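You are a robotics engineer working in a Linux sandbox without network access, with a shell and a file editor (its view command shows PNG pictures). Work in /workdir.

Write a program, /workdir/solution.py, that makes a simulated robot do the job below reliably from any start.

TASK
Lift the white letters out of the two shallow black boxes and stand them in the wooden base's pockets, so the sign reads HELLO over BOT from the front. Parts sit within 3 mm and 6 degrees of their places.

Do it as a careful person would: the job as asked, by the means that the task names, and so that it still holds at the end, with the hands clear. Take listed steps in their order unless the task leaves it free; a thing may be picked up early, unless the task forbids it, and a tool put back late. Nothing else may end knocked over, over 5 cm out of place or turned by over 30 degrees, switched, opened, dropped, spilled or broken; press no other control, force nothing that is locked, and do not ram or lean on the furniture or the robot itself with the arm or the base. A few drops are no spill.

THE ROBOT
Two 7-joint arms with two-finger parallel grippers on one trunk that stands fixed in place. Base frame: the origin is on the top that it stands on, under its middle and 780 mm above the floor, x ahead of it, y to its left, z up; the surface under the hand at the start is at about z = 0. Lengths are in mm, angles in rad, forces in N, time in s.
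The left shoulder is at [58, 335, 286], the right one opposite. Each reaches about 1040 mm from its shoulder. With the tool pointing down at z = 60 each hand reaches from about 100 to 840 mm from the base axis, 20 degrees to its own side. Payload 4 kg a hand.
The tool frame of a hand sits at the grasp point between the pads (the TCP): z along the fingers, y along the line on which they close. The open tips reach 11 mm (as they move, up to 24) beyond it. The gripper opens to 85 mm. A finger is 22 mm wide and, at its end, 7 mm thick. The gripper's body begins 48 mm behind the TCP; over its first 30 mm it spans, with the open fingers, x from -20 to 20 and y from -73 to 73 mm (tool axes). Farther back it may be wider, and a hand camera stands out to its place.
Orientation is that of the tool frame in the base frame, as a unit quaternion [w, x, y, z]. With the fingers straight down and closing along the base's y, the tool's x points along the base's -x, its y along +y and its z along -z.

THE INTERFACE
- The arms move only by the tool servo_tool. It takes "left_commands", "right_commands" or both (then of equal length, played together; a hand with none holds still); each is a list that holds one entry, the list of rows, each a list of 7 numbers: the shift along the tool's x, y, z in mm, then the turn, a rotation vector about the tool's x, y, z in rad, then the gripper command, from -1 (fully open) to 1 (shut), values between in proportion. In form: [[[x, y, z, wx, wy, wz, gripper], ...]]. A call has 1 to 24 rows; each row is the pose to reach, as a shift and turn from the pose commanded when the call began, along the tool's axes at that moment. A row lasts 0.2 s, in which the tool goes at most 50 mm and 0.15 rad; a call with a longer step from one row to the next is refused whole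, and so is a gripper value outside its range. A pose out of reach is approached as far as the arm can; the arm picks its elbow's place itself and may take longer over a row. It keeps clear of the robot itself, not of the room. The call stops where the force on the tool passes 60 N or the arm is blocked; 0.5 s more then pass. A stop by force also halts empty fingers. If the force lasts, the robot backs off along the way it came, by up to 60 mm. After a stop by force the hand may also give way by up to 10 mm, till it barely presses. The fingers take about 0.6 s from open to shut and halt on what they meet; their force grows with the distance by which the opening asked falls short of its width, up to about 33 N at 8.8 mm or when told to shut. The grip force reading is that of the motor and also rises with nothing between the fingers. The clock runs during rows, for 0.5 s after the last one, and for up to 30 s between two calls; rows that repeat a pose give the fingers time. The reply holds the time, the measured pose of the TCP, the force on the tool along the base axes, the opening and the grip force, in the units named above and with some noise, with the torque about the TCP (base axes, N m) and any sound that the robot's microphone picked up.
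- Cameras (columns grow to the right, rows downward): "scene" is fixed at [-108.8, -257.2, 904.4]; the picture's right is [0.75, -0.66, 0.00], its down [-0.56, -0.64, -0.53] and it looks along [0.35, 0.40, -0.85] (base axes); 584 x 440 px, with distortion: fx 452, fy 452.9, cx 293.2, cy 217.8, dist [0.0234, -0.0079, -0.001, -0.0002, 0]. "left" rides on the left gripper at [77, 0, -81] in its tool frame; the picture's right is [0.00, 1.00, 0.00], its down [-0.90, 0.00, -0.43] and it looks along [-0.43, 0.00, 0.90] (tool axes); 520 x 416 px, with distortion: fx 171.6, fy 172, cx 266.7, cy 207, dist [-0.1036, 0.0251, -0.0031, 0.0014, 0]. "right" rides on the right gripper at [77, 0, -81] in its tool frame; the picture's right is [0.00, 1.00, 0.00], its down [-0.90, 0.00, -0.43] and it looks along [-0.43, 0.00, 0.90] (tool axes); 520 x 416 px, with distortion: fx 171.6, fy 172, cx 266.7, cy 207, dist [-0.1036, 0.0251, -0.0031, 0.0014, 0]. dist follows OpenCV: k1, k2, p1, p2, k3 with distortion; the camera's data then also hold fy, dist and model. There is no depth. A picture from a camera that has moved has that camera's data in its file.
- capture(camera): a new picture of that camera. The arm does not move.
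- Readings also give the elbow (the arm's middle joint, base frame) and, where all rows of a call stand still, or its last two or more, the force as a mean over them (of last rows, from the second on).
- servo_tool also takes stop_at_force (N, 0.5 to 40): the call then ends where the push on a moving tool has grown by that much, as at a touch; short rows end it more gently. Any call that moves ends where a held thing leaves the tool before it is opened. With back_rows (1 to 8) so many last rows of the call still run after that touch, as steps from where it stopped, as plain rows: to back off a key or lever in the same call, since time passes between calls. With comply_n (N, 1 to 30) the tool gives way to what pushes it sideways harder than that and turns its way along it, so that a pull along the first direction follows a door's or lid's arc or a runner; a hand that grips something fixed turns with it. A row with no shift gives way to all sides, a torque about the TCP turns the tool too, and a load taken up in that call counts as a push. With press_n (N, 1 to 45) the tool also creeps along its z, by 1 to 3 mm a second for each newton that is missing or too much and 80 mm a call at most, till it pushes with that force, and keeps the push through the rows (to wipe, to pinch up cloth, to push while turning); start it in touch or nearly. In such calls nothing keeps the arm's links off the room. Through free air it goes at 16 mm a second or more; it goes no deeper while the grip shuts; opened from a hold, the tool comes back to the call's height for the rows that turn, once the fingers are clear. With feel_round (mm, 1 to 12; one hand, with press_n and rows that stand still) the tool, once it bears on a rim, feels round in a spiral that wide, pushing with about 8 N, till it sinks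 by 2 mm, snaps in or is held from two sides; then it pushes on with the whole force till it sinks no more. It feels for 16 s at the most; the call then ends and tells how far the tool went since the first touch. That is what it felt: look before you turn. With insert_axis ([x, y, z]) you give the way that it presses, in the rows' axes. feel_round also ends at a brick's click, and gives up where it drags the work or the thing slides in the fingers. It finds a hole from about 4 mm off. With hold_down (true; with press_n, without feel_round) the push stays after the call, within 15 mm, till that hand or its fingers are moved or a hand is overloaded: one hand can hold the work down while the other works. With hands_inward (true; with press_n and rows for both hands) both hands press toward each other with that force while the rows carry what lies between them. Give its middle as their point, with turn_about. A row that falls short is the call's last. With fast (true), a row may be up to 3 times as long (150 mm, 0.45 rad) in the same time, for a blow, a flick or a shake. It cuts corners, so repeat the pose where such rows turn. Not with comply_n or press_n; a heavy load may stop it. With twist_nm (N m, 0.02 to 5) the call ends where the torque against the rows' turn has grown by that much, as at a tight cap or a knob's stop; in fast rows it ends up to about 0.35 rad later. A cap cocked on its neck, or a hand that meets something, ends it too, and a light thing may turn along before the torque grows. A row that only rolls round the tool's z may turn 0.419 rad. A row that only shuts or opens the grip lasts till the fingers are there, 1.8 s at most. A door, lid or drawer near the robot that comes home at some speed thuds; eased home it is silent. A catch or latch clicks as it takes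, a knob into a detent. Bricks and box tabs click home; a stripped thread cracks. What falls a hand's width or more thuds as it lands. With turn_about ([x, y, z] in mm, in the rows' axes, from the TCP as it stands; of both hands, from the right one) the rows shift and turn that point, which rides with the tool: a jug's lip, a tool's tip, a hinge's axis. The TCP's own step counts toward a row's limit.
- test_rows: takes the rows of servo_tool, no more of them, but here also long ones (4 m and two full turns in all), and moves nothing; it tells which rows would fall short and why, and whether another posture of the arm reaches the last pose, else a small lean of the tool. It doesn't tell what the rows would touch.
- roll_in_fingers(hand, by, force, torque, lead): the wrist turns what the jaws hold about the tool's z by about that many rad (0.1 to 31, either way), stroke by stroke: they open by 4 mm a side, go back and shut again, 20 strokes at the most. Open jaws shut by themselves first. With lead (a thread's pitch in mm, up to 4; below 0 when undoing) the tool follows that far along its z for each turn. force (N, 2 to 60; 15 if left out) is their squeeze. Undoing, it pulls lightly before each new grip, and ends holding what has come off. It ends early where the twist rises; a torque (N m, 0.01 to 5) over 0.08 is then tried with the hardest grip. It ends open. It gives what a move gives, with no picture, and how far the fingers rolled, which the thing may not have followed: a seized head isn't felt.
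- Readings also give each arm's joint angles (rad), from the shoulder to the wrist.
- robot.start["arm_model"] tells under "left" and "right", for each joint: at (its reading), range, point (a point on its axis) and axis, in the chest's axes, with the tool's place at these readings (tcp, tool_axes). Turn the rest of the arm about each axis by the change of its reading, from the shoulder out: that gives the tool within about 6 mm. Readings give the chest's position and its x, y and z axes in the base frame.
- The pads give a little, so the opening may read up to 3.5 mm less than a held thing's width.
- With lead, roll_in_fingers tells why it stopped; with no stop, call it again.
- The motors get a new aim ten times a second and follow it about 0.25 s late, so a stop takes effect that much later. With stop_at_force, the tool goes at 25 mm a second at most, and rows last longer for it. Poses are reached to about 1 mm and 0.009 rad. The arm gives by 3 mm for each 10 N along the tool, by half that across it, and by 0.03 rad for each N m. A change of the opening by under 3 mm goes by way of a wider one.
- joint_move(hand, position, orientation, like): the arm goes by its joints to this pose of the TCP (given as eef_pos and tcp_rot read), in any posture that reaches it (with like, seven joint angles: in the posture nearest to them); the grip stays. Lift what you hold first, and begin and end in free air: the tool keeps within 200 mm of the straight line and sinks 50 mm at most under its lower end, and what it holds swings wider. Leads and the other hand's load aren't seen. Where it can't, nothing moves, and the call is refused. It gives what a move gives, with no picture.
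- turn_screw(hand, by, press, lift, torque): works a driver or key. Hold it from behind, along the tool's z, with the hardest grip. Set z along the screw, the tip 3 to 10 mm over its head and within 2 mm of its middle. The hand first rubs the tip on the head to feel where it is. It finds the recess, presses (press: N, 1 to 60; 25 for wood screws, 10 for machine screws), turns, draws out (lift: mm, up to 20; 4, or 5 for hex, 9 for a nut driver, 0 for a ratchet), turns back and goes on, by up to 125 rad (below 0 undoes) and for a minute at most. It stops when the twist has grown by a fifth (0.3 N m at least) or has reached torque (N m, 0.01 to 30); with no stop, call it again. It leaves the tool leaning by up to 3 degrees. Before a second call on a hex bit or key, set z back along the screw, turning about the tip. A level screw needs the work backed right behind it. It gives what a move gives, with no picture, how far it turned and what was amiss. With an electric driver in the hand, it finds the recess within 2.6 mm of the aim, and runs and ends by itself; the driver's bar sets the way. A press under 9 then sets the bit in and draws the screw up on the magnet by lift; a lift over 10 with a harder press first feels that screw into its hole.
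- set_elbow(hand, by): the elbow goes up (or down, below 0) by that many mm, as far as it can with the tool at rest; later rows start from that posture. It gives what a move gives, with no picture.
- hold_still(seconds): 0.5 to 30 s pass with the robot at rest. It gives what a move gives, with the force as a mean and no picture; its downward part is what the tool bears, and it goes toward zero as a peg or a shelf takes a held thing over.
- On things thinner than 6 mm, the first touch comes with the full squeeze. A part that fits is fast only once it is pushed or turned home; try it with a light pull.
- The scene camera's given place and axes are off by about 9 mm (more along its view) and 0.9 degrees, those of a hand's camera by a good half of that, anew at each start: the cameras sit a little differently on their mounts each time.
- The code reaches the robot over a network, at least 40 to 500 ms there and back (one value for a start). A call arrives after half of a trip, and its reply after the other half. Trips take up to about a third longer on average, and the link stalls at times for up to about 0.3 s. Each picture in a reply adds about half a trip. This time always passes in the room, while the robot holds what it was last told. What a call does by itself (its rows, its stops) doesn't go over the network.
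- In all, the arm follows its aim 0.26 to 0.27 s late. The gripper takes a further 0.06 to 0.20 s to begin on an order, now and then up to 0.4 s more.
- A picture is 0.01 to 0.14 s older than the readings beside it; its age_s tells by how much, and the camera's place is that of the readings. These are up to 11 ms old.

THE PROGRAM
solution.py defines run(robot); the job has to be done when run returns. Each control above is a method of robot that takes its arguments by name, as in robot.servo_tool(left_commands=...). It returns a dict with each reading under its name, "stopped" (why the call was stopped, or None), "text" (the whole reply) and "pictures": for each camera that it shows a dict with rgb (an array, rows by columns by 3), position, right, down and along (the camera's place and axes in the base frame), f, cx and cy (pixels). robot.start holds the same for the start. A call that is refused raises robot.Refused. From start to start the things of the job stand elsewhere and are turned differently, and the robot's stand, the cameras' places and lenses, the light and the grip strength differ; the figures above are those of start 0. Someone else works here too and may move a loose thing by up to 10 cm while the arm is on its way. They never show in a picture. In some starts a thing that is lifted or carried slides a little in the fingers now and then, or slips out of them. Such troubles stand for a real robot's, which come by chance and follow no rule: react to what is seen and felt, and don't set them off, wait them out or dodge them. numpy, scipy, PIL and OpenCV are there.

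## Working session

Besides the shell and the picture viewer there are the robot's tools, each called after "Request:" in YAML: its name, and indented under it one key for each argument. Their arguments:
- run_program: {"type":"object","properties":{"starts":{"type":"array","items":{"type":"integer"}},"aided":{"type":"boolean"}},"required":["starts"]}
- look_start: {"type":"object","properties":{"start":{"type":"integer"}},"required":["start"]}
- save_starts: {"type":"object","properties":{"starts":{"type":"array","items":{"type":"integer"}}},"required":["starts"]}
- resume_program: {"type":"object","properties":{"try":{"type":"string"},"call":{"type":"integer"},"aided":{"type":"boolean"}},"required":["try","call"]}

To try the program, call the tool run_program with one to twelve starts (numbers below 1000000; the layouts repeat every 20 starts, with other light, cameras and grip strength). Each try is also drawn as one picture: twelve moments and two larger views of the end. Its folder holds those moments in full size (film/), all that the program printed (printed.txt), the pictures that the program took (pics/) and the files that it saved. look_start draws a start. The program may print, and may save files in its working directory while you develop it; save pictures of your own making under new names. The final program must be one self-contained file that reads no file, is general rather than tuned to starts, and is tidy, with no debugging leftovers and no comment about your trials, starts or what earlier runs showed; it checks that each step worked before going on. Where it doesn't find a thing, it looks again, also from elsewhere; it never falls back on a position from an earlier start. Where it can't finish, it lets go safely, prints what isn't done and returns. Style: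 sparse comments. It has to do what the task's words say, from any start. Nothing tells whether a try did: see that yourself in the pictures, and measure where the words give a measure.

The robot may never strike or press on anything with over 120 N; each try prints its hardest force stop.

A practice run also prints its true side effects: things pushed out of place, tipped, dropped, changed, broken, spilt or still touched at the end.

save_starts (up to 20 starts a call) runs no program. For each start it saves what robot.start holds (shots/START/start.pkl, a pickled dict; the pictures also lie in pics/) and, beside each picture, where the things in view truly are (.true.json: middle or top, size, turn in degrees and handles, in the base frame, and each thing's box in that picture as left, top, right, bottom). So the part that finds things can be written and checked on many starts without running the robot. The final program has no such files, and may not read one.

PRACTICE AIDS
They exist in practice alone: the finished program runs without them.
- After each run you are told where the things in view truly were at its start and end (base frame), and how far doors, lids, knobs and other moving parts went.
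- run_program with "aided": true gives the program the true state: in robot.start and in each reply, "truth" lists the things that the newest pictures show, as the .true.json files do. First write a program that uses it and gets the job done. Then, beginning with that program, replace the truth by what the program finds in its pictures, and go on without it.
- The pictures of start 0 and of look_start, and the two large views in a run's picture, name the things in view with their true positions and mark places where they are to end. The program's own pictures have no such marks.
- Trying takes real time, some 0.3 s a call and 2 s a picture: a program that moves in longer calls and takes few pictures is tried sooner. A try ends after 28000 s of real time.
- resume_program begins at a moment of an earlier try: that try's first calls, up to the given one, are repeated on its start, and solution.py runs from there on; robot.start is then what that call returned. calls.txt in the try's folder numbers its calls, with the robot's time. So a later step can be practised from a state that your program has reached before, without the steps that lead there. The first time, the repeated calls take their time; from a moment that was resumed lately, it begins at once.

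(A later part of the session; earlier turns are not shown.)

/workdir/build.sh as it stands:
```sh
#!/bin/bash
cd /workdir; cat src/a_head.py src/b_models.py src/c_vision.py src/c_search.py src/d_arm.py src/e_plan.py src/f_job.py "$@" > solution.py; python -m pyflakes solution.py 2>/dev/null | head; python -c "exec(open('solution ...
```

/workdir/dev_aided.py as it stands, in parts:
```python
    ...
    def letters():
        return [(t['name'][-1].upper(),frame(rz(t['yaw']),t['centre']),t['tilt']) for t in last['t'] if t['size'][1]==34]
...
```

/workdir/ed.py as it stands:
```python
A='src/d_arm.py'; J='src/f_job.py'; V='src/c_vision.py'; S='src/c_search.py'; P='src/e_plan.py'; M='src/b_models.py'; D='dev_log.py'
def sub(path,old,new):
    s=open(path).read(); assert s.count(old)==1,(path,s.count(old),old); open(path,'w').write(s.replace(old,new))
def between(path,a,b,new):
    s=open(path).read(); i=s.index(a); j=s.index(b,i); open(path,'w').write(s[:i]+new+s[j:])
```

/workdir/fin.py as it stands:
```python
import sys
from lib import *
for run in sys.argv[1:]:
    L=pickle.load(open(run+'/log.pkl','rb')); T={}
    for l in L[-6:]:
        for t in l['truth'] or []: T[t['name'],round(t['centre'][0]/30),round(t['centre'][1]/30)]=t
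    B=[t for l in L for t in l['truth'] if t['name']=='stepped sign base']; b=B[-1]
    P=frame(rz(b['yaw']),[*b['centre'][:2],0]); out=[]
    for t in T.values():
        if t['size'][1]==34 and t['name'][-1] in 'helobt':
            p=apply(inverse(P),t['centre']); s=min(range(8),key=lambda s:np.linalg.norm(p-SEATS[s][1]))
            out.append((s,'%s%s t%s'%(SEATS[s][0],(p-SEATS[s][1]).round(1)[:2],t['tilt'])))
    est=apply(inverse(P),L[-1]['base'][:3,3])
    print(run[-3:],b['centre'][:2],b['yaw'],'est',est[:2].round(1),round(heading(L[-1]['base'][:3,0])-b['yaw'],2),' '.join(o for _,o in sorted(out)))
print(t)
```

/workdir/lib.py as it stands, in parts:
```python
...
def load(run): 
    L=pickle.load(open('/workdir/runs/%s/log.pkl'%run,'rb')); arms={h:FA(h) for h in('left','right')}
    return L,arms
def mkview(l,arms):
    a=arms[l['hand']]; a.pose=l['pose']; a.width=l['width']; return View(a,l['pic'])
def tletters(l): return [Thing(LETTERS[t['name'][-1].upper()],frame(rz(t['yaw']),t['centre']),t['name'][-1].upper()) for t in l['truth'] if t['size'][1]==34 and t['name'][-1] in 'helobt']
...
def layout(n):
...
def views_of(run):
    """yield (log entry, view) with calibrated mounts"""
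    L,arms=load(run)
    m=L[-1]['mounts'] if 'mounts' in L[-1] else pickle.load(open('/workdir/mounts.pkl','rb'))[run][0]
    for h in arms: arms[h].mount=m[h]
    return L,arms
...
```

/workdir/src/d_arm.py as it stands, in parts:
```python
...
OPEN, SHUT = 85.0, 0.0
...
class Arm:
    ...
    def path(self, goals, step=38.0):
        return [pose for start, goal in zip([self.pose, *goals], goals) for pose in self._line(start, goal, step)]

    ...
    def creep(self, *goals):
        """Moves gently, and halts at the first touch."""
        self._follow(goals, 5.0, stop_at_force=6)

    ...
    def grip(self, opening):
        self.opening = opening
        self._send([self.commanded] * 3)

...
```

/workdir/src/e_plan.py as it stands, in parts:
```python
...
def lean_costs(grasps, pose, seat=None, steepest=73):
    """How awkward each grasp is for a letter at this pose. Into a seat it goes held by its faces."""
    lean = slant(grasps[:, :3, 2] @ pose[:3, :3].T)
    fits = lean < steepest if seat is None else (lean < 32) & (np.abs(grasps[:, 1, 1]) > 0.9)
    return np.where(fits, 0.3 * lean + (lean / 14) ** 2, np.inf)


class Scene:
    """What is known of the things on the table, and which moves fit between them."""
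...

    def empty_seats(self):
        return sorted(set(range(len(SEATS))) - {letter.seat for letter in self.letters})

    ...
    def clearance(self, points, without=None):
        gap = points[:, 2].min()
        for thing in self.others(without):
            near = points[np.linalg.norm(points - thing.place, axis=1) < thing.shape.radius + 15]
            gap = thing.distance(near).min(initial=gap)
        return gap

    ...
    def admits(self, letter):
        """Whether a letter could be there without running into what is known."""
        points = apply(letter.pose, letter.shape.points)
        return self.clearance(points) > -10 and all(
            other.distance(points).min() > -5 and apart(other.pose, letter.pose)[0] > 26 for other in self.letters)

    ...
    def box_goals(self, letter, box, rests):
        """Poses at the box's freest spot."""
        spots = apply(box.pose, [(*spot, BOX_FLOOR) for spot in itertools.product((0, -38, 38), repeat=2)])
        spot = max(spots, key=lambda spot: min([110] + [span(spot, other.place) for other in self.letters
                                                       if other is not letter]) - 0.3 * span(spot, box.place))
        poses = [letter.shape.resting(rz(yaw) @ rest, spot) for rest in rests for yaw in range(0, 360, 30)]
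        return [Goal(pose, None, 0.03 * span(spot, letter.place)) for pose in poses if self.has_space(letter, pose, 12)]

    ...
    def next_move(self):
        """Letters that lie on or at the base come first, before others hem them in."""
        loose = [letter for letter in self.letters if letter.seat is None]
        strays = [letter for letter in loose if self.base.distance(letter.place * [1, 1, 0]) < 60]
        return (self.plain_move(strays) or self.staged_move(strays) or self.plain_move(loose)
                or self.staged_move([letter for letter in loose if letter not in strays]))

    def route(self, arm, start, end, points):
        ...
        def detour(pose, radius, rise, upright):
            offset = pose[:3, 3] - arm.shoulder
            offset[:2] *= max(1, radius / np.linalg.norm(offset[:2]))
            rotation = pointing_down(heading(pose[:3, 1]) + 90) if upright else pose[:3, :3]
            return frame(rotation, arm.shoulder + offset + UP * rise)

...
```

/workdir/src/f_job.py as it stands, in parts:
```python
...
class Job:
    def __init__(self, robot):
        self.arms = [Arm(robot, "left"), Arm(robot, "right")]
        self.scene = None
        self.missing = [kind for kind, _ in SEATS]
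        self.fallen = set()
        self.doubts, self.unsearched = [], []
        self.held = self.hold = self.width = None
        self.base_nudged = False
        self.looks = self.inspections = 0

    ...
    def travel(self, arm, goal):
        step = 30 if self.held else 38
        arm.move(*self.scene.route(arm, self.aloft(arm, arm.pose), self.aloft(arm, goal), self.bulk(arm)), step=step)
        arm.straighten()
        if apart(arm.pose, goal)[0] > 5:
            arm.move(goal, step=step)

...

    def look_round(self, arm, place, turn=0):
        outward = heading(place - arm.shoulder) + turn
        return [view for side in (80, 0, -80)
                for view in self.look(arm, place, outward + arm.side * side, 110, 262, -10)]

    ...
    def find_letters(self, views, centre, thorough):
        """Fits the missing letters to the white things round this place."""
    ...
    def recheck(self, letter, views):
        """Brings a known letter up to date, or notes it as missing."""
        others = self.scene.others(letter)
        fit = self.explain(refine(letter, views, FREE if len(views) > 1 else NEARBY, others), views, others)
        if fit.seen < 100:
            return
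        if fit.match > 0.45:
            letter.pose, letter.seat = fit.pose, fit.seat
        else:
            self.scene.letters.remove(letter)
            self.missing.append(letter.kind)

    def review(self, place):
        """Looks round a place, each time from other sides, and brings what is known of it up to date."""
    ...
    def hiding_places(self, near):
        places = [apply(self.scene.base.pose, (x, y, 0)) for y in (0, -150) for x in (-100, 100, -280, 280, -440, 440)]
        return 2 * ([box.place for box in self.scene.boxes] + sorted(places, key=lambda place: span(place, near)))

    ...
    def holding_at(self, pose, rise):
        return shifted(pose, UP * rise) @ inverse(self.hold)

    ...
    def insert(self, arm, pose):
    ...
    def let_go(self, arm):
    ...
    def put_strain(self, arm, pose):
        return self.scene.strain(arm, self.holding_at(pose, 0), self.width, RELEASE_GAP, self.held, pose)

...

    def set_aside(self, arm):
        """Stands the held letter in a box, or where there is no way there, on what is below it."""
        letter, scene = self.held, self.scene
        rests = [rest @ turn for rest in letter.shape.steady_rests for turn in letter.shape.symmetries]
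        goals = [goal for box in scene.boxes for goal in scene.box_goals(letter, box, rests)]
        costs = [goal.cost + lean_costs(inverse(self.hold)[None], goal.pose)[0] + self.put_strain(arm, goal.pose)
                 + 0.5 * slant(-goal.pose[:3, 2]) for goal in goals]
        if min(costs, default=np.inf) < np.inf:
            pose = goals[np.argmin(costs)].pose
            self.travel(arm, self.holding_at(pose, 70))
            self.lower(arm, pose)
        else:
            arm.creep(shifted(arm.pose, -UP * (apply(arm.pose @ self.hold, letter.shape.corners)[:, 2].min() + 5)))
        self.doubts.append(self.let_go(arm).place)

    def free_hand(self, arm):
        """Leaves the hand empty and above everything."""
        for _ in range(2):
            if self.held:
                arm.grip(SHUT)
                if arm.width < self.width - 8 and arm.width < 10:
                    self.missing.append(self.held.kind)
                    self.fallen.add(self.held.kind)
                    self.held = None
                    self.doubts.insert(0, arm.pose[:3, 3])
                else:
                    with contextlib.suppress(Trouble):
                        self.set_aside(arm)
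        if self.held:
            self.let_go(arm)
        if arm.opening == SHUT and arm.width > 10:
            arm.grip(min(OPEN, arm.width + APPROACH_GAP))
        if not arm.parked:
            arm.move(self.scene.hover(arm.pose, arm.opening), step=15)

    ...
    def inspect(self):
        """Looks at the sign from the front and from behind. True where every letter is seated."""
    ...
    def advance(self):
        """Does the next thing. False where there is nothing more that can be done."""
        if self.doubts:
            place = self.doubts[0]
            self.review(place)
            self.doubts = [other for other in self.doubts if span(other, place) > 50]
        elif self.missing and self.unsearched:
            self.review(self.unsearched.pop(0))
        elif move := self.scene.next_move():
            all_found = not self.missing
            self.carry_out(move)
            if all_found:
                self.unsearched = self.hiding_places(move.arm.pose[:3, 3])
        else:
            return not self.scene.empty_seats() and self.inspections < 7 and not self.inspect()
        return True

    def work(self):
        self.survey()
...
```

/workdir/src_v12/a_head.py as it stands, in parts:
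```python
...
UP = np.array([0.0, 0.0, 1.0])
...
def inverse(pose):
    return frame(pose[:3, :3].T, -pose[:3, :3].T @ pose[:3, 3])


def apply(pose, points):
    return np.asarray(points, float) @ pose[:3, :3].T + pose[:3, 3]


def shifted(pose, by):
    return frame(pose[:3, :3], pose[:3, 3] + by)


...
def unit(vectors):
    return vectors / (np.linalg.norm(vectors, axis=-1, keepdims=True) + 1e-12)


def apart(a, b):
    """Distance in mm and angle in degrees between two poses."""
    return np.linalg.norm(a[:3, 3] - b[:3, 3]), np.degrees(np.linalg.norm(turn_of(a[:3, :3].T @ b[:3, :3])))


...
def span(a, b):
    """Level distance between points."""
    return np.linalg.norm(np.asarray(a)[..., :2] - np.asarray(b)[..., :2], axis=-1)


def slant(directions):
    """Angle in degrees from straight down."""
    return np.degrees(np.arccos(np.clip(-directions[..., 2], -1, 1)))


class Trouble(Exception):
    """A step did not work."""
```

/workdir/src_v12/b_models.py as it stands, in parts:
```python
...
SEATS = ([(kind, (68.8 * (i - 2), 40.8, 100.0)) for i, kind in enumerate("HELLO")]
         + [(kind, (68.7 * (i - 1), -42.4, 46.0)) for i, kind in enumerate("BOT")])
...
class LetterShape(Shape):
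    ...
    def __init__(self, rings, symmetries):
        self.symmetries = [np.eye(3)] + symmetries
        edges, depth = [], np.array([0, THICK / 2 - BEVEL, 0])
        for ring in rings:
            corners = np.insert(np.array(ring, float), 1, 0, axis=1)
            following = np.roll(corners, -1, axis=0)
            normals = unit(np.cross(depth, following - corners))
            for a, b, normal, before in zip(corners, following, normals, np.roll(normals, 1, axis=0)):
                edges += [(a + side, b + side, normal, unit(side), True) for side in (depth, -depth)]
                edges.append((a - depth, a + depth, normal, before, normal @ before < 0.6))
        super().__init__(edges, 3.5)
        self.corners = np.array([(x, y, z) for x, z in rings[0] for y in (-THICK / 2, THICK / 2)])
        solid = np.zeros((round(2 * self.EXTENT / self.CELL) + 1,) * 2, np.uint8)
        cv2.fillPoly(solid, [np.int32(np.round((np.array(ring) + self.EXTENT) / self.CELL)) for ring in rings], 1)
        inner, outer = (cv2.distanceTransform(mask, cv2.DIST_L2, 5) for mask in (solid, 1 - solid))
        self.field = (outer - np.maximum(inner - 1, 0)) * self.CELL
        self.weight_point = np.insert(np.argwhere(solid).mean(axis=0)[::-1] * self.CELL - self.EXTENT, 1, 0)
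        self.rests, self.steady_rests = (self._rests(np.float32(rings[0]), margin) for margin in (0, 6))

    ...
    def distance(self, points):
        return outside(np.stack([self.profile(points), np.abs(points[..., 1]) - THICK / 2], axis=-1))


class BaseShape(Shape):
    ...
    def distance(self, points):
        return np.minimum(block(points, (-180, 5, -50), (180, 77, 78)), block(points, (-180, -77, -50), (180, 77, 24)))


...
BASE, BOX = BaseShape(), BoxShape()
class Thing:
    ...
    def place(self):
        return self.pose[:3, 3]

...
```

```bash
cd /workdir && grep "==\|found\|review\|FLIP\|DROP" runs/013_start510/trace.txt | cut -c1-250; for s in 506 520; do echo; grep -B3 -A2 "out of reach" runs/013_start$s/trace.txt | cut -c1-330; done
```

```text
   found [('H', [263.0, -471.0, 65.0], 0.84, 0), ('O', [274.0, -386.0, 66.0], 0.87, 0), ('L', [190.0, -357.0, 66.0], 0.83, 1), ('B', [202.0, -456.0, 66.0], 0.75, 0), ('L', [203.0, -331.0, 65.0], 0.59, 0)] missing ['E', 'O', 'T']
   found [('H', [263.0, -471.0, 65.0], 0.84, 0), ('O', [274.0, -386.0, 66.0], 0.87, 0), ('L', [190.0, -357.0, 66.0], 0.83, 1), ('B', [202.0, -456.0, 66.0], 0.75, 0), ('L', [203.0, -331.0, 65.0], 0.59, 0), ('T', [283.0, 288.0, 67.0], 0.88, 0), ('E', [
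   == left O [202.8 201.7  66.3] -> 6 [173.  -69.7  46. ] grasp [ 3.1  0.  17.7] 34 lean 10.0
   == left T [283.  288.4  66.5] -> 7 [ 173.  -138.4   45.9] grasp [ 1.6  0.  17.9] 34 lean 5.0
   == right O [ 273.5 -386.1   65.7] -> 4 [ 256.3 -207.3   99.7] grasp [ 1.2  0.  13.9] 34 lean 5.0
   == right B [ 202.2 -455.9   65.7] -> 5 [172.9  -1.   46.2] grasp [ 3.9  0.  33.8] 34 lean 10.0
   == right H [ 263.  -471.4   65.4] -> 0 [256.2  67.9 100.2] grasp [-14.   0.   6.] 34 lean 0.0
   == left E [207.2 304.   66.2] -> 1 [256.2  -0.9 100.1] grasp [ 9.3  0.  20.1] 34 lean 30.0

186 t428 r servo_tool<grip<pick<advance [254.3 465.6  79.9] w34 F[-0.6  0.1 -0.5] J[ 1.4  1.   0.2  1.2 -0.8  0.3 -2.4] 
187 t431 r servo_tool<move<advance [254.1 465.4 214.2] w34 F[ 0.2 -0.1 -1.3] J[ 1.5  0.9  0.4  1.1 -0.7  0.6 -2.6] 
   hold [ 5.3  0.  13. ] 0.8
189 t436 r servo_tool<move<travel<put<put [259.8 454.7 210.6] w34 F[ 0.1  0.7 -0.7] J[ 1.2  1.3  0.5  0.  -0.8  1.5 -2.4] ['right hand out of reach, approached as far as the arm can: row 13 (row 13: joint 4 at its end (1 is at the shoulder); short by 2.0 mm and 0.105 rad)']
190 t437 r servo_tool<grip<free_hand<advance [259.9 454.7 210.9] w34 F[ 0.  -0.1 -0.5] J[ 1.2  1.3  0.5  0.  -0.8  1.5 -2.4] 
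191 t440 r servo_tool<move<travel<set_aside<free_hand [288.7 418.7 214.4] w34 F[ 0.  -0.7  0.1] J[ 1.5  0.9  0.6  1.2 -1.1  0.8 -2.1] 

302 t889 r servo_tool<grip<pick<advance [280.6 498.2  82.2] w49 F[-0.3  0.  -0.4] J[ 1.1  1.1 -0.2  1.  -0.5  0.3  0.9] 
303 t891 r servo_tool<move<advance [280.8 498.  216.1] w49 F[0.9 0.2 0. ] J[ 1.2  1.   0.   0.9 -0.5  0.6  0.7] 
   hold [-7.7  2.  34.2] 90.4
305 t896 r servo_tool<move<travel<put<put [281.3 495.  216.6] w49 F[ 0.5 -0.2 -0.8] J[ 1.4  1.3  0.5  0.1 -0.3  1.3 -0.3] ['right hand out of reach, approached as far as the arm can: row 12 (row 12: joint 4 at its end (1 is at the shoulder); short by 1.0 mm and 0.07 rad)']
306 t898 r servo_tool<grip<free_hand<advance [281.6 495.  217.3] w49 F[-0.1 -0.8 -0.8] J[ 1.4  1.3  0.5  0.  -0.3  1.3 -0.3] 
307 t901 r servo_tool<move<travel<set_aside<free_hand [281.1 492.2 226.1] w49 F[-0.2  0.   0.3] J[ 1.4  1.3  0.6  0.  -0.4  1.4 -0.3] ['right hand out of reach, approached as far as the arm can: row 4 (row 4: joint 4 at its end (1 is at the shoulder); short by 3.0 mm and 0.052 rad)']
308 t902 r servo_tool<grip<free_hand<advance [281.2 492.2 226.2] w49 F[0.5 0.1 0. ] J[ 1.4  1.3  0.6  0.  -0.4  1.4 -0.3] 
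309 t905 r servo_tool<move<travel<set_aside<free_hand [280.8 489.1 227. ] w49 F[-0.2  0.2  0.4] J[ 1.4  1.3  0.6  0.  -0.5  1.4 -0.4] ['right hand out of reach, approached as far as the arm can: row 5 (row 5: joint 4 at its end (1 is at the shoulder); short by 3.0 mm and 0.087 rad)']
310 t907 r servo_tool<grip<let_go<free_hand [281.2 489.  227.4] w57 F[-0.3 -1.2  0.4] J[ 1.4  1.3  0.6  0.  -0.5  1.4 -0.4] ['heard: thud']
311 t908 r servo_tool<move<let_go<free_hand [280.9 488.1 235.9] w57 F[0.1 0.  0.3] J[ 1.4  1.3  0.6  0.  -0.5  1.4 -0.4] ['right hand out of reach, approached as far as the arm can: row 2 (row 2: joint 4 at its end (1 is at the shoulder); short by 11.0 mm and 0.0 rad)']
312 t910 r servo_tool<move<free_hand<withdraw [281.1 484.2 254.8] w57 F[-0.4  0.5  0. ] J[ 1.4  1.2  0.7  0.  -0.6  1.4 -0.4] 
313 t911 r servo_tool<move<travel<park<withdraw [280.8 484.7 255.1] w57 F[0.4 0.5 0. ] J[ 1.4  1.2  0.7  0.  -0.6  1.4 -0.3] ['right hand out of reach, approached as far as the arm can: row 1 (row 1: joint 4 at its end (1 is at the shoulder); short by 10.0 mm and 0.0 rad)']
   review [281.3 495.  216.6]
314 t917 r servo_tool<move<travel<park<use [ 457.2 -134.8  307.8] w57 F[-0.1 -0.2  0.2] J[ 1.3  0.4  1.2  1.6 -0.4  1.3  0.2] 
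```

View /workdir/runs/013_start510/film.png

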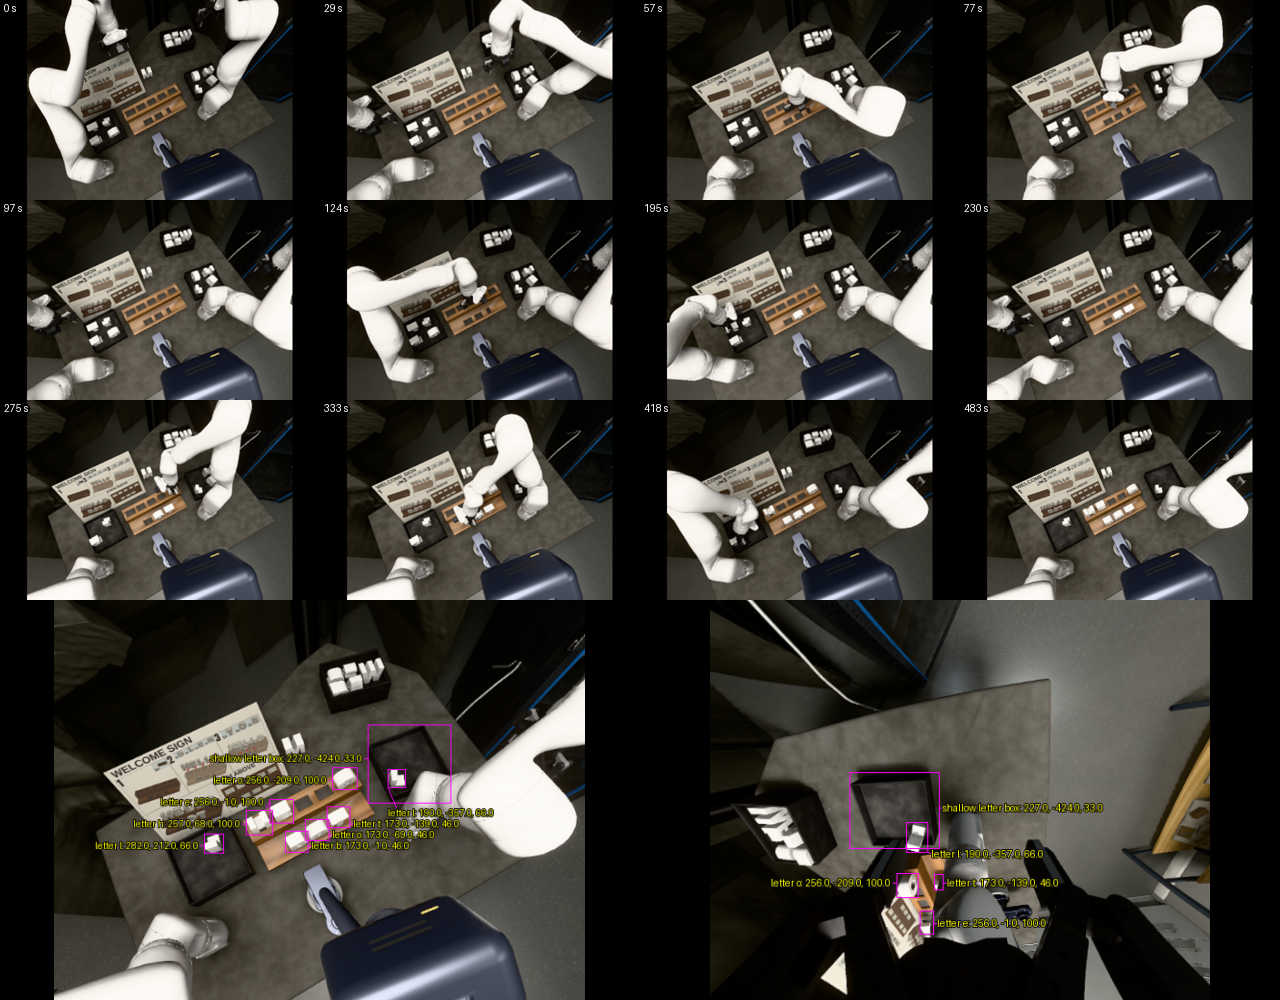

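```bash
cd /workdir && cat > e2.py <<'E'
from ed import *
sub(M,'''        self.weight_point =''','''        inside = np.array(list(itertools.product(range(-30, 31, 3), (-12, 0, 12), range(-30, 31, 3))))
        self.core = inside[self.distance(inside) < -4]
        self.weight_point =''')
sub(P,'''        points = apply(letter.pose, letter.shape.points)
        return self.clearance(points) > -10 and all(
            other.distance(points).min() > -5 and apart(other.pose, letter.pose)[0] > 26 for other in self.letters)''','''        core = apply(letter.pose, letter.shape.core)
        return self.clearance(core) > -6 and all(other.distance(core).min() > -1 for other in self.letters)''')
sub(P,'''            offset[:2] *= max(1, radius / np.linalg.norm(offset[:2]))
''','''            offset[:2] = unit(offset[:2]) * np.clip(np.linalg.norm(offset[:2]), radius, radius + 250)
''')
sub(J,'''        else:
            self.scene.letters.remove(letter)
            self.missing.append(letter.kind)
''','''        else:
            self.forget(letter)

    def forget(self, letter):
        self.scene.letters.remove(letter)
        self.missing.append(letter.kind)
''')
between(J,'    def set_aside(self, arm):','        if self.held:\n            self.let_go(arm)','''    def lower_into_box(self, arm):
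        letter, scene = self.held, self.scene
        rests = [rest @ turn for rest in letter.shape.steady_rests for turn in letter.shape.symmetries]
        goals = [goal for box in scene.boxes for goal in scene.box_goals(letter, box, rests)]
        costs = [goal.cost + lean_costs(inverse(self.hold)[None], goal.pose)[0] + self.put_strain(arm, goal.pose)
                 + 0.5 * slant(-goal.pose[:3, 2]) for goal in goals]
        if min(costs, default=np.inf) == np.inf:
            raise Trouble("no box has room")
        pose = goals[np.argmin(costs)].pose
        self.travel(arm, self.holding_at(pose, 70))
        self.lower(arm, pose)

    def lower_on_the_spot(self, arm):
        lowest = apply(arm.pose @ self.hold, self.held.shape.corners)[:, 2].min()
        arm.creep(shifted(arm.pose, -UP * (lowest + 5)))

    def free_hand(self, arm):
        """Leaves the hand empty and above everything."""
        for lower in (self.lower_into_box, self.lower_into_box, self.lower_on_the_spot):
            if self.held:
                arm.grip(SHUT)
                if arm.width < self.width - 8 and arm.width < 10:
                    self.missing.append(self.held.kind)
                    self.fallen.add(self.held.kind)
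                    self.held = None
                    self.doubts.insert(0, arm.pose[:3, 3])
                else:
                    with contextlib.suppress(Trouble):
                        lower(arm)
                        self.doubts.append((arm.pose @ self.hold)[:3, 3])
                        self.let_go(arm)
''')
sub(J,'''        else:
            return not self.scene.empty_seats() and self.inspections < 7 and not self.inspect()
        return True
''','''        elif self.scene.loose_letters() and self.fresh_starts < 2:
            self.fresh_starts += 1
            self.unsearched = self.hiding_places(self.scene.base.place)
            for letter in self.scene.loose_letters():
                self.forget(letter)
                self.doubts.append(letter.place)
        else:
            return not self.scene.empty_seats() and self.inspections < 7 and not self.inspect()
        return True
''')
sub(J,"self.looks = self.inspections = 0","self.looks = self.inspections = self.fresh_starts = 0")
sub(P,'''    def empty_seats(self):''','''    def loose_letters(self):
        return [letter for letter in self.letters if letter.seat is None]

    def empty_seats(self):''')
sub(P,'''        loose = [letter for letter in self.letters if letter.seat is None]
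        strays''','''        loose = self.loose_letters()
        strays''')
E
python e2.py && ./build.sh && cat > s9.py <<'E'
# replay the survey's letter search on all logged runs
from lib import *
import os,sys
for run in sorted(glob.glob('runs/01[0123]_*'))[int(sys.argv[1])::int(sys.argv[2])]:
    if not os.path.exists(run+'/log.pkl'): continue
    L,arms=views_of(run[5:]); first=[l for l in L if l.get('letters')][0]
    S=[l for l in L if l['n']<first['n'] and 'look_round' in l['tag']]
    j=Job.__new__(Job); j.missing=[k for k,_ in SEATS]; j.fallen=set(); ra=layout(10).arms
    j.scene=Scene(Thing(BASE,first['base']),ra); j.scene.boxes=[Thing(BOX,b) for b in first['boxes']]
    for hand in ('right','left'):
        V=[mkview(l,arms) for l in S if l['hand']==hand]
        if not V: continue
        box=min(j.scene.boxes,key=lambda b:span(b.place,V[0].tool[:3,3])); j.find_letters(V,box.place,False)
    T=tletters({'truth':list({(t['name'],tuple(t['centre'])):t for l in S for t in l['truth'] or []}.values())})
    bad=[(l.kind,l.place.round()) for l in j.scene.letters if T and not any(t.kind==l.kind and span(t.place,l.place)<4 for t in T)]
    print(run[5:],len(S),'missing',j.missing,'bad',bad,'min match %.2f'%min(l.match for l in j.scene.letters),flush=True)
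E
nproc; for i in 0 1 2 3; do OMP_NUM_THREADS=1 python s9.py $i 4 > s9_$i.txt 2>&1 & done; wait; sort s9_?.txt; python fin.py runs/013_*
```

```text
1487 solution.py
2
010_start312 6 missing [] bad [] min match 0.72
010_start313 6 missing [] bad [] min match 0.74
010_start314 6 missing [] bad [] min match 0.68
010_start315 6 missing [] bad [] min match 0.59
010_start316 6 missing [] bad [] min match 0.71
010_start317 6 missing [] bad [] min match 0.67
010_start318 6 missing [] bad [] min match 0.70
010_start319 6 missing [] bad [] min match 0.70
011_start400 6 missing [] bad [] min match 0.63
011_start402 6 missing [] bad [] min match 0.64
011_start403 6 missing [] bad [] min match 0.68
011_start405 6 missing [] bad [] min match 0.76
011_start408 6 missing [] bad [] min match 0.66
011_start412 6 missing [] bad [] min match 0.67
011_start415 6 missing [] bad [] min match 0.73
011_start418 6 missing [] bad [] min match 0.76
012_start501 6 missing [] bad [] min match 0.62
012_start504 6 missing [] bad [] min match 0.60
012_start506 6 missing [] bad [] min match 0.72
012_start507 6 missing [] bad [] min match 0.68
012_start509 6 missing [] bad [] min match 0.65
012_start510 6 missing [] bad [] min match 0.71
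012_start513 6 missing [] bad [] min match 0.64
012_start517 6 missing [] bad [] min match 0.64
013_start506 6 missing [] bad [] min match 0.72
013_start510 6 missing [] bad [] min match 0.69
013_start520 6 missing [] bad [] min match 0.65
013_start522 6 missing [] bad [] min match 0.66
013_start524 6 missing [] bad [] min match 0.70
013_start531 6 missing [] bad [] min match 0.67
013_start533 6 missing [] bad [] min match 0.68
013_start539 6 missing [] bad [] min match 0.63
506 [315.0, 80.0] -90.0 est [ 0.6 -0.4] -0.08 H[0.6 0.2] t0 E[ 0.8 -0.8] t0 L[1.  0.2] t0 L[0.2 0.2] t0 O[0.4 0.2] t0 B[-0.3  0.4] t0 O[0.  0.4] t0 T[-0.7  0.4] t0
510 [215.0, -70.0] -90.0 est [-0.4  0.3] 0.04 H[-0.4  1.2] t0 H[-144.4   26.2] t0 H[-239.4  -48.8] t0 E[-0.2  0.2] t0 O[1.4 0.2] t0 O[149.4 -65.8] t0 B[-0.3  0.4] t0 O[-1.   0.4] t0 T[0.3 0.4] t0
520 [265.0, 130.0] -90.0 est [-0.1 -0.9] 0.24 H[-0.4 -0.8] t0 E[0.8 0.2] t0 L[ 0.  -0.8] t0 L[0.2 0.2] t0 O[-1.6  0.2] t0 B[ 1.7 -0.6] t0 O[ 2.  -1.6] t0 T[-0.7 -0.6] t0
522 [315.0, 130.0] -90.0 est [0.1 0.1] -0.01 H[-0.4  0.2] t0 E[0.8 0.2] t0 L[0.  0.2] t0 L[0.2 1.2] t0 O[0.4 0.2] t0 B[-0.3  0.4] t0 O[2.  0.4] t0 T[-0.7  0.4] t0
524 [315.0, -70.0] -90.0 est [ 0.6 -0.6] -0.12 H[0.6 0.2] t0 E[-0.2  1.2] t0 L[ 0.  -0.8] t0 L[0.2 0.2] t0 O[-0.6  0.2] t0 B[-0.3  0.4] t0 O[-1.  -0.6] t0 T[ 1.3 -0.6] t0
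531 [315.0, 80.0] -90.0 est [-0.3  0.3] 0.07 H[-0.4  0.2] t0 E[0.8 0.2] t0 L[1.  0.2] t0 L[0.2 0.2] t0 O[-0.6  1.2] t0 B[-0.3  0.4] t0 O[-1.   0.4] t0 T[-0.7  0.4] t0
533 [265.0, 30.0] -90.0 est [ 0.4 -0.4] -0.02 H[0.6 0.2] t0 E[-0.2  0.2] t0 L[1.  0.2] t0 L[ 0.2 -0.8] t0 O[-0.6  1.2] t0 B[-1.3  0.4] t0 O[1.  0.4] t0 T[ 0.3 -0.6] t0
539 [315.0, -70.0] -90.0 est [-0.4 -1.1] 0.15 H[-0.4 -0.8] t0 E[-0.2  0.2] t0 L[-1.  -0.8] t0 L[-0.8 -0.8] t0 O[0.4 0.2] t0 B[-0.3 -1.6] t0 O[1.  0.4] t0 T[ 0.3 -0.6] t0
{'name': 'letter box', 'centre': [666.0, -433.0, 47.0], 'size': [221.0, 140.0, 94.0], 'yaw': -102.0, 'tilt': 0, 'foot_top_z': [0.0, 94.0]}
```

```bash
cd /workdir && ./build.sh && awk 'length>120{print FILENAME": "FNR}' solution.py; grep -n "open(\|pickle\|truth\|dev" solution.py; python - <<'E'
import ast,re,collections
s=open('/workdir/solution.py').read(); t=ast.parse(s)
names=[n.name for n in ast.walk(t) if isinstance(n,(ast.FunctionDef,ast.ClassDef))]
names+=[x.id for n in t.body if isinstance(n,ast.Assign) for tg in n.targets for x in ast.walk(tg) if isinstance(x,ast.Name)]
names+=[n.attr for n in ast.walk(t) if isinstance(n,ast.Attribute) and isinstance(n.ctx,ast.Store)]
print('used once:',sorted({n for n in names if len(re.findall(r'\b'+n+r'\b',s))<2}))
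E
sed -n '/def carry_out/,$p' solution.py
```

```text
1487 solution.py
solution.py: 794
used once: []
    def carry_out(self, move):
        arm, start, carried = move.arm, move.letter.pose, False
        try:
            self.pick(move)
            arm.move(self.aloft(arm, arm.pose), step=25)
            self.check_hold(move)
            carried = True
            self.put(move)
            if self.base_nudged:
                self.note_base(arm)
        except Trouble as trouble:
            print("Retrying:", trouble)
            self.scene.failed_grasps.append((move.goal.pose if carried else start) @ move.grasp)
            self.doubts.insert(0, (arm.pose if carried else start)[:3, 3])
            self.free_hand(arm)

    def lower_into_box(self, arm):
        letter, scene = self.held, self.scene
        rests = [rest @ turn for rest in letter.shape.steady_rests for turn in letter.shape.symmetries]
        goals = [goal for box in scene.boxes for goal in scene.box_goals(letter, box, rests)]
        costs = [goal.cost + lean_costs(inverse(self.hold)[None], goal.pose)[0] + self.put_strain(arm, goal.pose)
                 + 0.5 * slant(-goal.pose[:3, 2]) for goal in goals]
        if min(costs, default=np.inf) == np.inf:
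            raise Trouble("no box has room")
        pose = goals[np.argmin(costs)].pose
        self.travel(arm, self.holding_at(pose, 70))
        self.lower(arm, pose)

    def lower_on_the_spot(self, arm):
        lowest = apply(arm.pose @ self.hold, self.held.shape.corners)[:, 2].min()
        arm.creep(shifted(arm.pose, -UP * (lowest + 5)))

    def free_hand(self, arm):
        """Leaves the hand empty and above everything."""
        for lower in (self.lower_into_box, self.lower_into_box, self.lower_on_the_spot):
            if self.held:
                arm.grip(SHUT)
                if arm.width < self.width - 8 and arm.width < 10:
                    self.missing.append(self.held.kind)
                    self.fallen.add(self.held.kind)
                    self.held = None
                    self.doubts.insert(0, arm.pose[:3, 3])
                else:
                    with contextlib.suppress(Trouble):
                        lower(arm)
                        self.doubts.append((arm.pose @ self.hold)[:3, 3])
                        self.let_go(arm)
        if self.held:
            self.let_go(arm)
        if arm.opening == SHUT and arm.width > 10:
            arm.grip(min(OPEN, arm.width + APPROACH_GAP))
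        if not arm.parked:
            arm.move(self.scene.hover(arm.pose, arm.opening), step=15)

    # ------------------------------------------------ the whole

    def inspect(self):
        """Looks at the sign from the front and from behind. True where every letter is seated."""
        scene = self.scene
        arm, front = self.nearest_arm(scene.base.place), heading(-scene.base.pose[:3, 1])
        spots = [apply(scene.base.pose, (x, 0, 0)) for x in (-110, 0, 110)]
        views = [view for spot in spots for view in self.look(arm, spot, front, 120, 235, -15)]
        views += [view for spot in spots[::-1] for view in self.look(arm, spot, front + 180, 118, 245, 0)]
        for letter in list(scene.letters) if views else ():
            self.recheck(letter, views)
            if letter not in scene.letters:
                self.doubts.append(letter.place)
        seated = [letter for letter in scene.letters if letter.seat is not None]
        offsets = [apply(inverse(scene.seat_poses(letter.seat)[0]), letter.place)[0] for letter in seated]
        for letter, offset in zip(seated, offsets):
            if abs(offset - np.median(offsets)) > (1.8 if self.inspections < 3 else 2.6):
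                letter.seat = None
        self.inspections += 1
        return not scene.empty_seats()

    def advance(self):
        """Does the next thing. False where there is nothing more that can be done."""
        if self.doubts:
            place = self.doubts[0]
            self.review(place)
            self.doubts = [other for other in self.doubts if span(other, place) > 50]
        elif self.missing and self.unsearched:
            self.review(self.unsearched.pop(0))
        elif move := self.scene.next_move():
            all_found = not self.missing
            self.carry_out(move)
            if all_found:
                self.unsearched = self.hiding_places(move.arm.pose[:3, 3])
        elif self.scene.loose_letters() and self.fresh_starts < 2:
            self.fresh_starts += 1
            self.unsearched = self.hiding_places(self.scene.base.place)
            for letter in self.scene.loose_letters():
                self.forget(letter)
                self.doubts.append(letter.place)
        else:
            return not self.scene.empty_seats() and self.inspections < 7 and not self.inspect()
        return True

    def work(self):
        self.survey()
        self.unsearched = self.hiding_places(self.scene.base.place)
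        setbacks = 0
        for _ in range(80):
            try:
                if not self.advance():
                    return
            except Trouble as trouble:
                setbacks += 1
                if setbacks > 5:
                    raise
                print("Retrying:", trouble)
                self.withdraw()

    def withdraw(self):
        for arm in self.arms if self.scene else ():
            with contextlib.suppress(Trouble):
                if not arm.parked:
                    self.free_hand(arm)
                    self.park(arm)


def run(robot):
    job = Job(robot)
    try:
        job.work()
    except Trouble as trouble:
        print("Stopped:", trouble)
    job.withdraw()
    empty = job.scene.empty_seats() if job.scene else range(len(SEATS))
    if empty:
        print("Not done:", ", ".join(f"the {SEATS[seat][0]} of {'HELLO' if seat < 5 else 'BOT'}" for seat in empty))
    else:
        print("The sign reads HELLO over BOT.")
```

Request:
run_program:
  starts: [601,604,606,607,609,610,611,613]

```text
start 601: the program ran to its end; ended at 568 s after 223 calls; force stops 0; side effects: none; picture: runs/014_start601/film.png
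truly, at the start (base frame, mm): letter h middle [355.0, -346.0, 66.0], turned -105.0 degrees; letter e middle [201.0, 396.0, 66.0], turned 89.0 degrees; letter l middle [303.0, -239.0, 66.0], turned -109.0 degrees; letter l middle [282.0, 309.0, 66.0], turned 0.0 degrees; letter o middle [200.0, 310.0, 66.0], turned -88.0 degrees; letter b middle [282.0, -308.0, 66.0], turned 174.0 degrees; letter o middle [381.0, -263.0, 66.0], turned -19.0 degrees; letter t middle [270.0, 411.0, 66.0], turned -121.0 degrees; letter w middle [659.0, -384.0, 72.0], turned -101.0 degrees; letter a middle [640.0, -314.0, 72.0], turned -11.0 degrees; letter r middle [641.0, -254.0, 72.0], turned -101.0 degrees; small letter s middle [703.0, -330.0, 64.0], turned -14.0 degrees; letter box middle [666.0, -333.0, 47.0], turned -102.0 degrees; capital letter s middle [692.0, -268.0, 72.0], turned -105.0 degrees; shallow letter box middle [329.0, -292.0, 33.0], turned -107.0 degrees; letter m middle [561.0, -38.0, 30.0], turned -98.0 degrees
truly, at the end (base frame, mm): letter h middle [355.0, 168.0, 100.0], turned -90.0 degrees; letter e middle [355.0, 100.0, 100.0], turned -90.0 degrees; letter l middle [356.0, -39.0, 100.0], turned -90.0 degrees; letter l middle [356.0, 29.0, 100.0], turned -90.0 degrees; letter o middle [356.0, -106.0, 100.0], turned 90.0 degrees; letter b middle [272.0, 99.0, 46.0], turned -90.0 degrees; letter o middle [272.0, 30.0, 46.0], turned 90.0 degrees; letter t middle [272.0, -39.0, 46.0], turned 90.0 degrees; shallow letter box middle [242.0, 353.0, 33.0], turned -91.0 degrees
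The sign reads HELLO over BOT.

start 604: the program ran to its end; ended at 642 s after 268 calls; force stops 0; side effects: none; picture: runs/014_start604/film.png
truly, at the start (base frame, mm): letter h middle [321.0, -427.0, 66.0], turned -87.0 degrees; letter e middle [229.0, 260.0, 66.0], turned 84.0 degrees; letter l middle [238.0, -342.0, 66.0], turned -91.0 degrees; letter l middle [315.0, 198.0, 66.0], turned -116.0 degrees; letter o middle [248.0, 190.0, 66.0], turned -83.0 degrees; letter b middle [235.0, -412.0, 66.0], turned 102.0 degrees; letter o middle [303.0, -334.0, 66.0], turned 20.0 degrees; letter t middle [324.0, 281.0, 66.0], turned -89.0 degrees; letter m middle [561.0, -138.0, 30.0], turned -98.0 degrees; sign leaflet middle [550.0, 135.0, 133.0], turned -90.0 degrees; stepped sign base middle [315.0, -70.0, 39.0], turned -90.0 degrees; letter a middle [640.0, -414.0, 72.0], turned -11.0 degrees; letter w middle [659.0, -484.0, 72.0], turned -101.0 degrees; letter r middle [641.0, -354.0, 72.0], turned -101.0 degrees; shallow letter box middle [279.0, -384.0, 33.0], turned -89.0 degrees; capital letter s middle [692.0, -368.0, 72.0], turned -105.0 degrees
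truly, at the end (base frame, mm): letter h middle [356.0, 67.0, 100.0], turned 90.0 degrees; letter e middle [355.0, -2.0, 100.0], turned -90.0 degrees; letter l middle [356.0, -139.0, 100.0], turned -90.0 degrees; letter l middle [356.0, -71.0, 100.0], turned -90.0 degrees; letter o middle [273.0, -70.0, 46.0], turned -90.0 degrees; letter b middle [273.0, -2.0, 46.0], turned -90.0 degrees; letter o middle [356.0, -208.0, 100.0], turned 90.0 degrees; letter t middle [273.0, -139.0, 46.0], turned -90.0 degrees; shallow letter box middle [279.0, -384.0, 33.0], turned -89.0 degrees
Retrying: the O has slid too far in the fingers
The sign reads HELLO over BOT.

start 606: the program ran to its end; ended at 636 s after 259 calls; force stops 0; side effects: none; picture: runs/014_start606/film.png
truly, at the start (base frame, mm): letter h middle [302.0, -326.0, 66.0], turned -116.0 degrees; letter e middle [255.0, 470.0, 66.0], turned 82.0 degrees; letter l middle [269.0, -212.0, 66.0], turned -120.0 degrees; letter l middle [325.0, 374.0, 66.0], turned -7.0 degrees; letter o middle [243.0, 385.0, 66.0], turned -95.0 degrees; letter b middle [246.0, -289.0, 66.0], turned 160.0 degrees; letter o middle [341.0, -250.0, 66.0], turned -30.0 degrees; letter t middle [336.0, 459.0, 66.0], turned -101.0 degrees; letter w middle [659.0, -334.0, 72.0], turned -101.0 degrees; stepped sign base middle [315.0, 80.0, 39.0], turned -90.0 degrees; letter m middle [561.0, 12.0, 30.0], turned -98.0 degrees; letter a middle [640.0, -264.0, 72.0], turned -11.0 degrees; sign leaflet middle [550.0, 285.0, 133.0], turned -90.0 degrees; letter r middle [641.0, -204.0, 72.0], turned -101.0 degrees; small letter s middle [703.0, -280.0, 64.0], turned -14.0 degrees; letter box middle [666.0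, -283.0, 47.0], turned -102.0 degrees
truly, at the end (base frame, mm): letter h middle [356.0, 218.0, 100.0], turned -90.0 degrees; letter e middle [356.0, 150.0, 100.0], turned -90.0 degrees; letter l middle [356.0, 79.0, 100.0], turned -90.0 degrees; letter l middle [356.0, 10.0, 100.0], turned -89.0 degrees; letter o middle [272.0, 81.0, 46.0], turned 90.0 degrees; letter b middle [272.0, 149.0, 46.0], turned -90.0 degrees; letter o middle [356.0, -58.0, 100.0], turned 90.0 degrees; letter t middle [272.0, 12.0, 46.0], turned 90.0 degrees; shallow letter box middle [290.0, 422.0, 33.0], turned -98.0 degrees
The sign reads HELLO over BOT.

start 607: the program ran to its end; ended at 549 s after 231 calls; force stops 0; side effects: none; picture: runs/014_start607/film.png
truly, at the start (base frame, mm): letter h middle [369.0, -230.0, 66.0], turned 9.0 degrees; letter e middle [244.0, 507.0, 66.0], turned 114.0 degrees; letter l middle [284.0, -162.0, 66.0], turned -78.0 degrees; letter l middle [354.0, 462.0, 66.0], turned 25.0 degrees; letter o middle [279.0, 428.0, 66.0], turned -63.0 degrees; letter b middle [305.0, -245.0, 66.0], turned -75.0 degrees; letter o middle [363.0, -142.0, 66.0], turned 12.0 degrees; letter t middle [319.0, 540.0, 66.0], turned -69.0 degrees; sign leaflet middle [550.0, 335.0, 133.0], turned -90.0 degrees; shallow letter box middle [334.0, -194.0, 33.0], turned -76.0 degrees; letter r middle [641.0, -154.0, 72.0], turned -101.0 degrees; letter m middle [561.0, 62.0, 30.0], turned -98.0 degrees; letter a middle [640.0, -214.0, 72.0], turned -11.0 degrees; stepped sign base middle [315.0, 130.0, 39.0], turned -90.0 degrees; capital letter s middle [692.0, -168.0, 72.0], turned -105.0 degrees; letter w middle [659.0, -284.0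, 72.0], turned -101.0 degrees
truly, at the end (base frame, mm): letter h middle [357.0, 269.0, 100.0], turned 90.0 degrees; letter e middle [356.0, 200.0, 100.0], turned -90.0 degrees; letter l middle [356.0, 130.0, 100.0], turned -90.0 degrees; letter l middle [356.0, 62.0, 100.0], turned -90.0 degrees; letter o middle [273.0, 130.0, 46.0], turned -90.0 degrees; letter b middle [272.0, 199.0, 46.0], turned -91.0 degrees; letter o middle [357.0, -8.0, 100.0], turned 90.0 degrees; letter t middle [273.0, 60.0, 46.0], turned -90.0 degrees; shallow letter box middle [299.0, 484.0, 33.0], turned -66.0 degrees
Retrying: the L beside the T is not where it was seen
The sign reads HELLO over BOT.

start 609: the program ran to its end; ended at 545 s after 227 calls; force stops 0; side effects: none; picture: runs/014_start609/film.png
truly, at the start (base frame, mm): letter h middle [362.0, -289.0, 66.0], turned -99.0 degrees; letter e middle [210.0, 425.0, 66.0], turned 98.0 degrees; letter l middle [298.0, -190.0, 66.0], turned -103.0 degrees; letter l middle [304.0, 352.0, 66.0], turned 9.0 degrees; letter o middle [222.0, 340.0, 66.0], turned -79.0 degrees; letter b middle [282.0, -274.0, 66.0], turned -100.0 degrees; letter o middle [378.0, -205.0, 66.0], turned -13.0 degrees; letter t middle [283.0, 422.0, 66.0], turned 25.0 degrees; letter a middle [640.0, -264.0, 72.0], turned -11.0 degrees; letter w middle [659.0, -334.0, 72.0], turned -101.0 degrees; letter r middle [641.0, -204.0, 72.0], turned -101.0 degrees; shallow letter box middle [330.0, -240.0, 33.0], turned -101.0 degrees; stepped sign base middle [315.0, 80.0, 39.0], turned -90.0 degrees; capital letter s middle [692.0, -218.0, 72.0], turned -105.0 degrees; small letter s middle [703.0, -280.0, 64.0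], turned -14.0 degrees; letter box middle [666.0, -283.0, 47.0], turned -102.0 degrees
truly, at the end (base frame, mm): letter h middle [356.0, 218.0, 100.0], turned -89.0 degrees; letter e middle [356.0, 148.0, 100.0], turned -90.0 degrees; letter l middle [355.0, 10.0, 100.0], turned -90.0 degrees; letter l middle [357.0, 79.0, 100.0], turned -90.0 degrees; letter o middle [273.0, 80.0, 46.0], turned -89.0 degrees; letter b middle [273.0, 149.0, 46.0], turned -90.0 degrees; letter o middle [356.0, -58.0, 100.0], turned 90.0 degrees; letter t middle [273.0, 11.0, 46.0], turned -89.0 degrees; shallow letter box middle [257.0, 389.0, 33.0], turned -82.0 degrees
Retrying: the O is not where it was seen
The sign reads HELLO over BOT.

start 610: the program ran to its end; ended at 504 s after 219 calls; force stops 0; side effects: none; picture: runs/014_start610/film.png
truly, at the start (base frame, mm): letter h middle [263.0, -472.0, 66.0], turned -95.0 degrees; letter e middle [206.0, 304.0, 66.0], turned -86.0 degrees; letter l middle [190.0, -357.0, 66.0], turned -117.0 degrees; letter l middle [282.0, 212.0, 66.0], turned -10.0 degrees; letter o middle [202.0, 201.0, 66.0], turned -86.0 degrees; letter b middle [202.0, -456.0, 66.0], turned 11.0 degrees; letter o middle [273.0, -387.0, 66.0], turned -9.0 degrees; letter t middle [283.0, 288.0, 66.0], turned -92.0 degrees; letter w middle [559.0, -484.0, 72.0], turned -101.0 degrees; letter a middle [540.0, -414.0, 72.0], turned -11.0 degrees; small letter s middle [603.0, -430.0, 64.0], turned -14.0 degrees; letter box middle [566.0, -433.0, 47.0], turned -102.0 degrees; letter r middle [541.0, -354.0, 72.0], turned -101.0 degrees; capital letter s middle [592.0, -368.0, 72.0], turned -105.0 degrees; sign leaflet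 middle [450.0, 135.0, 133.0], turned -90.0 degrees; letter m middle [461.0, -138.0, 30.0], turned -98.0 degrees
truly, at the end (base frame, mm): letter e middle [256.0, -1.0, 100.0], turned -90.0 degrees; letter l middle [256.0, -70.0, 100.0], turned -89.0 degrees; letter l middle [257.0, -139.0, 100.0], turned -90.0 degrees; letter o middle [173.0, -72.0, 46.0], turned -90.0 degrees; letter o middle [257.0, -208.0, 100.0], turned 90.0 degrees; letter t middle [173.0, -140.0, 46.0], turned -90.0 degrees; shallow letter box middle [227.0, -424.0, 33.0], turned -97.0 degrees
The sign reads HELLO over BOT.

start 611: the program ran to its end; ended at 512 s after 218 calls; force stops 0; side effects: none; picture: runs/014_start611/film.png
truly, at the start (base frame, mm): letter h middle [345.0, -262.0, 66.0], turned 29.0 degrees; letter e middle [230.0, 424.0, 66.0], turned 106.0 degrees; letter l middle [254.0, -224.0, 66.0], turned -67.0 degrees; letter l middle [333.0, 363.0, 66.0], turned 17.0 degrees; letter o middle [254.0, 341.0, 66.0], turned -71.0 degrees; letter b middle [290.0, -302.0, 66.0], turned -64.0 degrees; letter o middle [313.0, -191.0, 66.0], turned -100.0 degrees; letter t middle [309.0, 446.0, 66.0], turned -77.0 degrees; letter a middle [640.0, -264.0, 72.0], turned -11.0 degrees; letter r middle [641.0, -204.0, 72.0], turned -101.0 degrees; letter w middle [659.0, -334.0, 72.0], turned -101.0 degrees; capital letter s middle [692.0, -218.0, 72.0], turned -105.0 degrees; stepped sign base middle [315.0, 80.0, 39.0], turned -90.0 degrees; small letter s middle [703.0, -280.0, 64.0], turned -14.0 degrees; letter box middle [666.0, -283.0, 47.0], turned -102.0 degrees; shallow letter box middle [309.0, -246.0, 33.0], turned -65.0 degrees
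truly, at the end (base frame, mm): letter h middle [357.0, 218.0, 100.0], turned 90.0 degrees; letter e middle [356.0, 148.0, 100.0], turned -90.0 degrees; letter l middle [355.0, 79.0, 100.0], turned -90.0 degrees; letter l middle [355.0, 10.0, 100.0], turned -90.0 degrees; letter o middle [272.0, 81.0, 46.0], turned -91.0 degrees; letter b middle [273.0, 150.0, 46.0], turned -90.0 degrees; letter o middle [355.0, -58.0, 100.0], turned -90.0 degrees; letter t middle [271.0, 11.0, 46.0], turned 89.0 degrees; shallow letter box middle [282.0, 394.0, 33.0], turned -74.0 degrees
The sign reads HELLO over BOT.

start 613: the program ran to its end; ended at 541 s after 231 calls; force stops 0; side effects: none; picture: runs/014_start613/film.png
truly, at the start (base frame, mm): letter h middle [294.0, -333.0, 66.0], turned -81.0 degrees; letter e middle [264.0, 402.0, 66.0], turned -135.0 degrees; letter l middle [203.0, -258.0, 66.0], turned -85.0 degrees; letter l middle [307.0, 291.0, 66.0], turned -11.0 degrees; letter o middle [227.0, 326.0, 66.0], turned -87.0 degrees; letter b middle [213.0, -343.0, 66.0], turned -82.0 degrees; letter o middle [284.0, -248.0, 66.0], turned 5.0 degrees; letter t middle [325.0, 375.0, 66.0], turned -105.0 degrees; letter w middle [609.0, -384.0, 72.0], turned -101.0 degrees; letter a middle [590.0, -314.0, 72.0], turned -11.0 degrees; letter r middle [591.0, -254.0, 72.0], turned -101.0 degrees; small letter s middle [653.0, -330.0, 64.0], turned -14.0 degrees; capital letter s middle [642.0, -268.0, 72.0], turned -105.0 degrees; letter box middle [616.0, -333.0, 47.0], turned -102.0 degrees; sign leaflet middle [500.0, 235.0, 133.0], turned -90.0 degrees; letter m middle [511.0, -38.0, 30.0], turned -98.0 degrees
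truly, at the end (base frame, mm): letter h middle [307.0, 168.0, 100.0], turned 90.0 degrees; letter e middle [307.0, 99.0, 100.0], turned -90.0 degrees; letter l middle [306.0, 29.0, 100.0], turned -91.0 degrees; letter l middle [306.0, -40.0, 100.0], turned -90.0 degrees; letter o middle [307.0, -108.0, 100.0], turned 90.0 degrees; letter b middle [223.0, 100.0, 46.0], turned -90.0 degrees; letter o middle [223.0, 30.0, 46.0], turned 90.0 degrees; letter t middle [222.0, -39.0, 46.0], turned 90.0 degrees; shallow letter box middle [276.0, 342.0, 33.0], turned -102.0 degrees
The sign reads HELLO over BOT.
```

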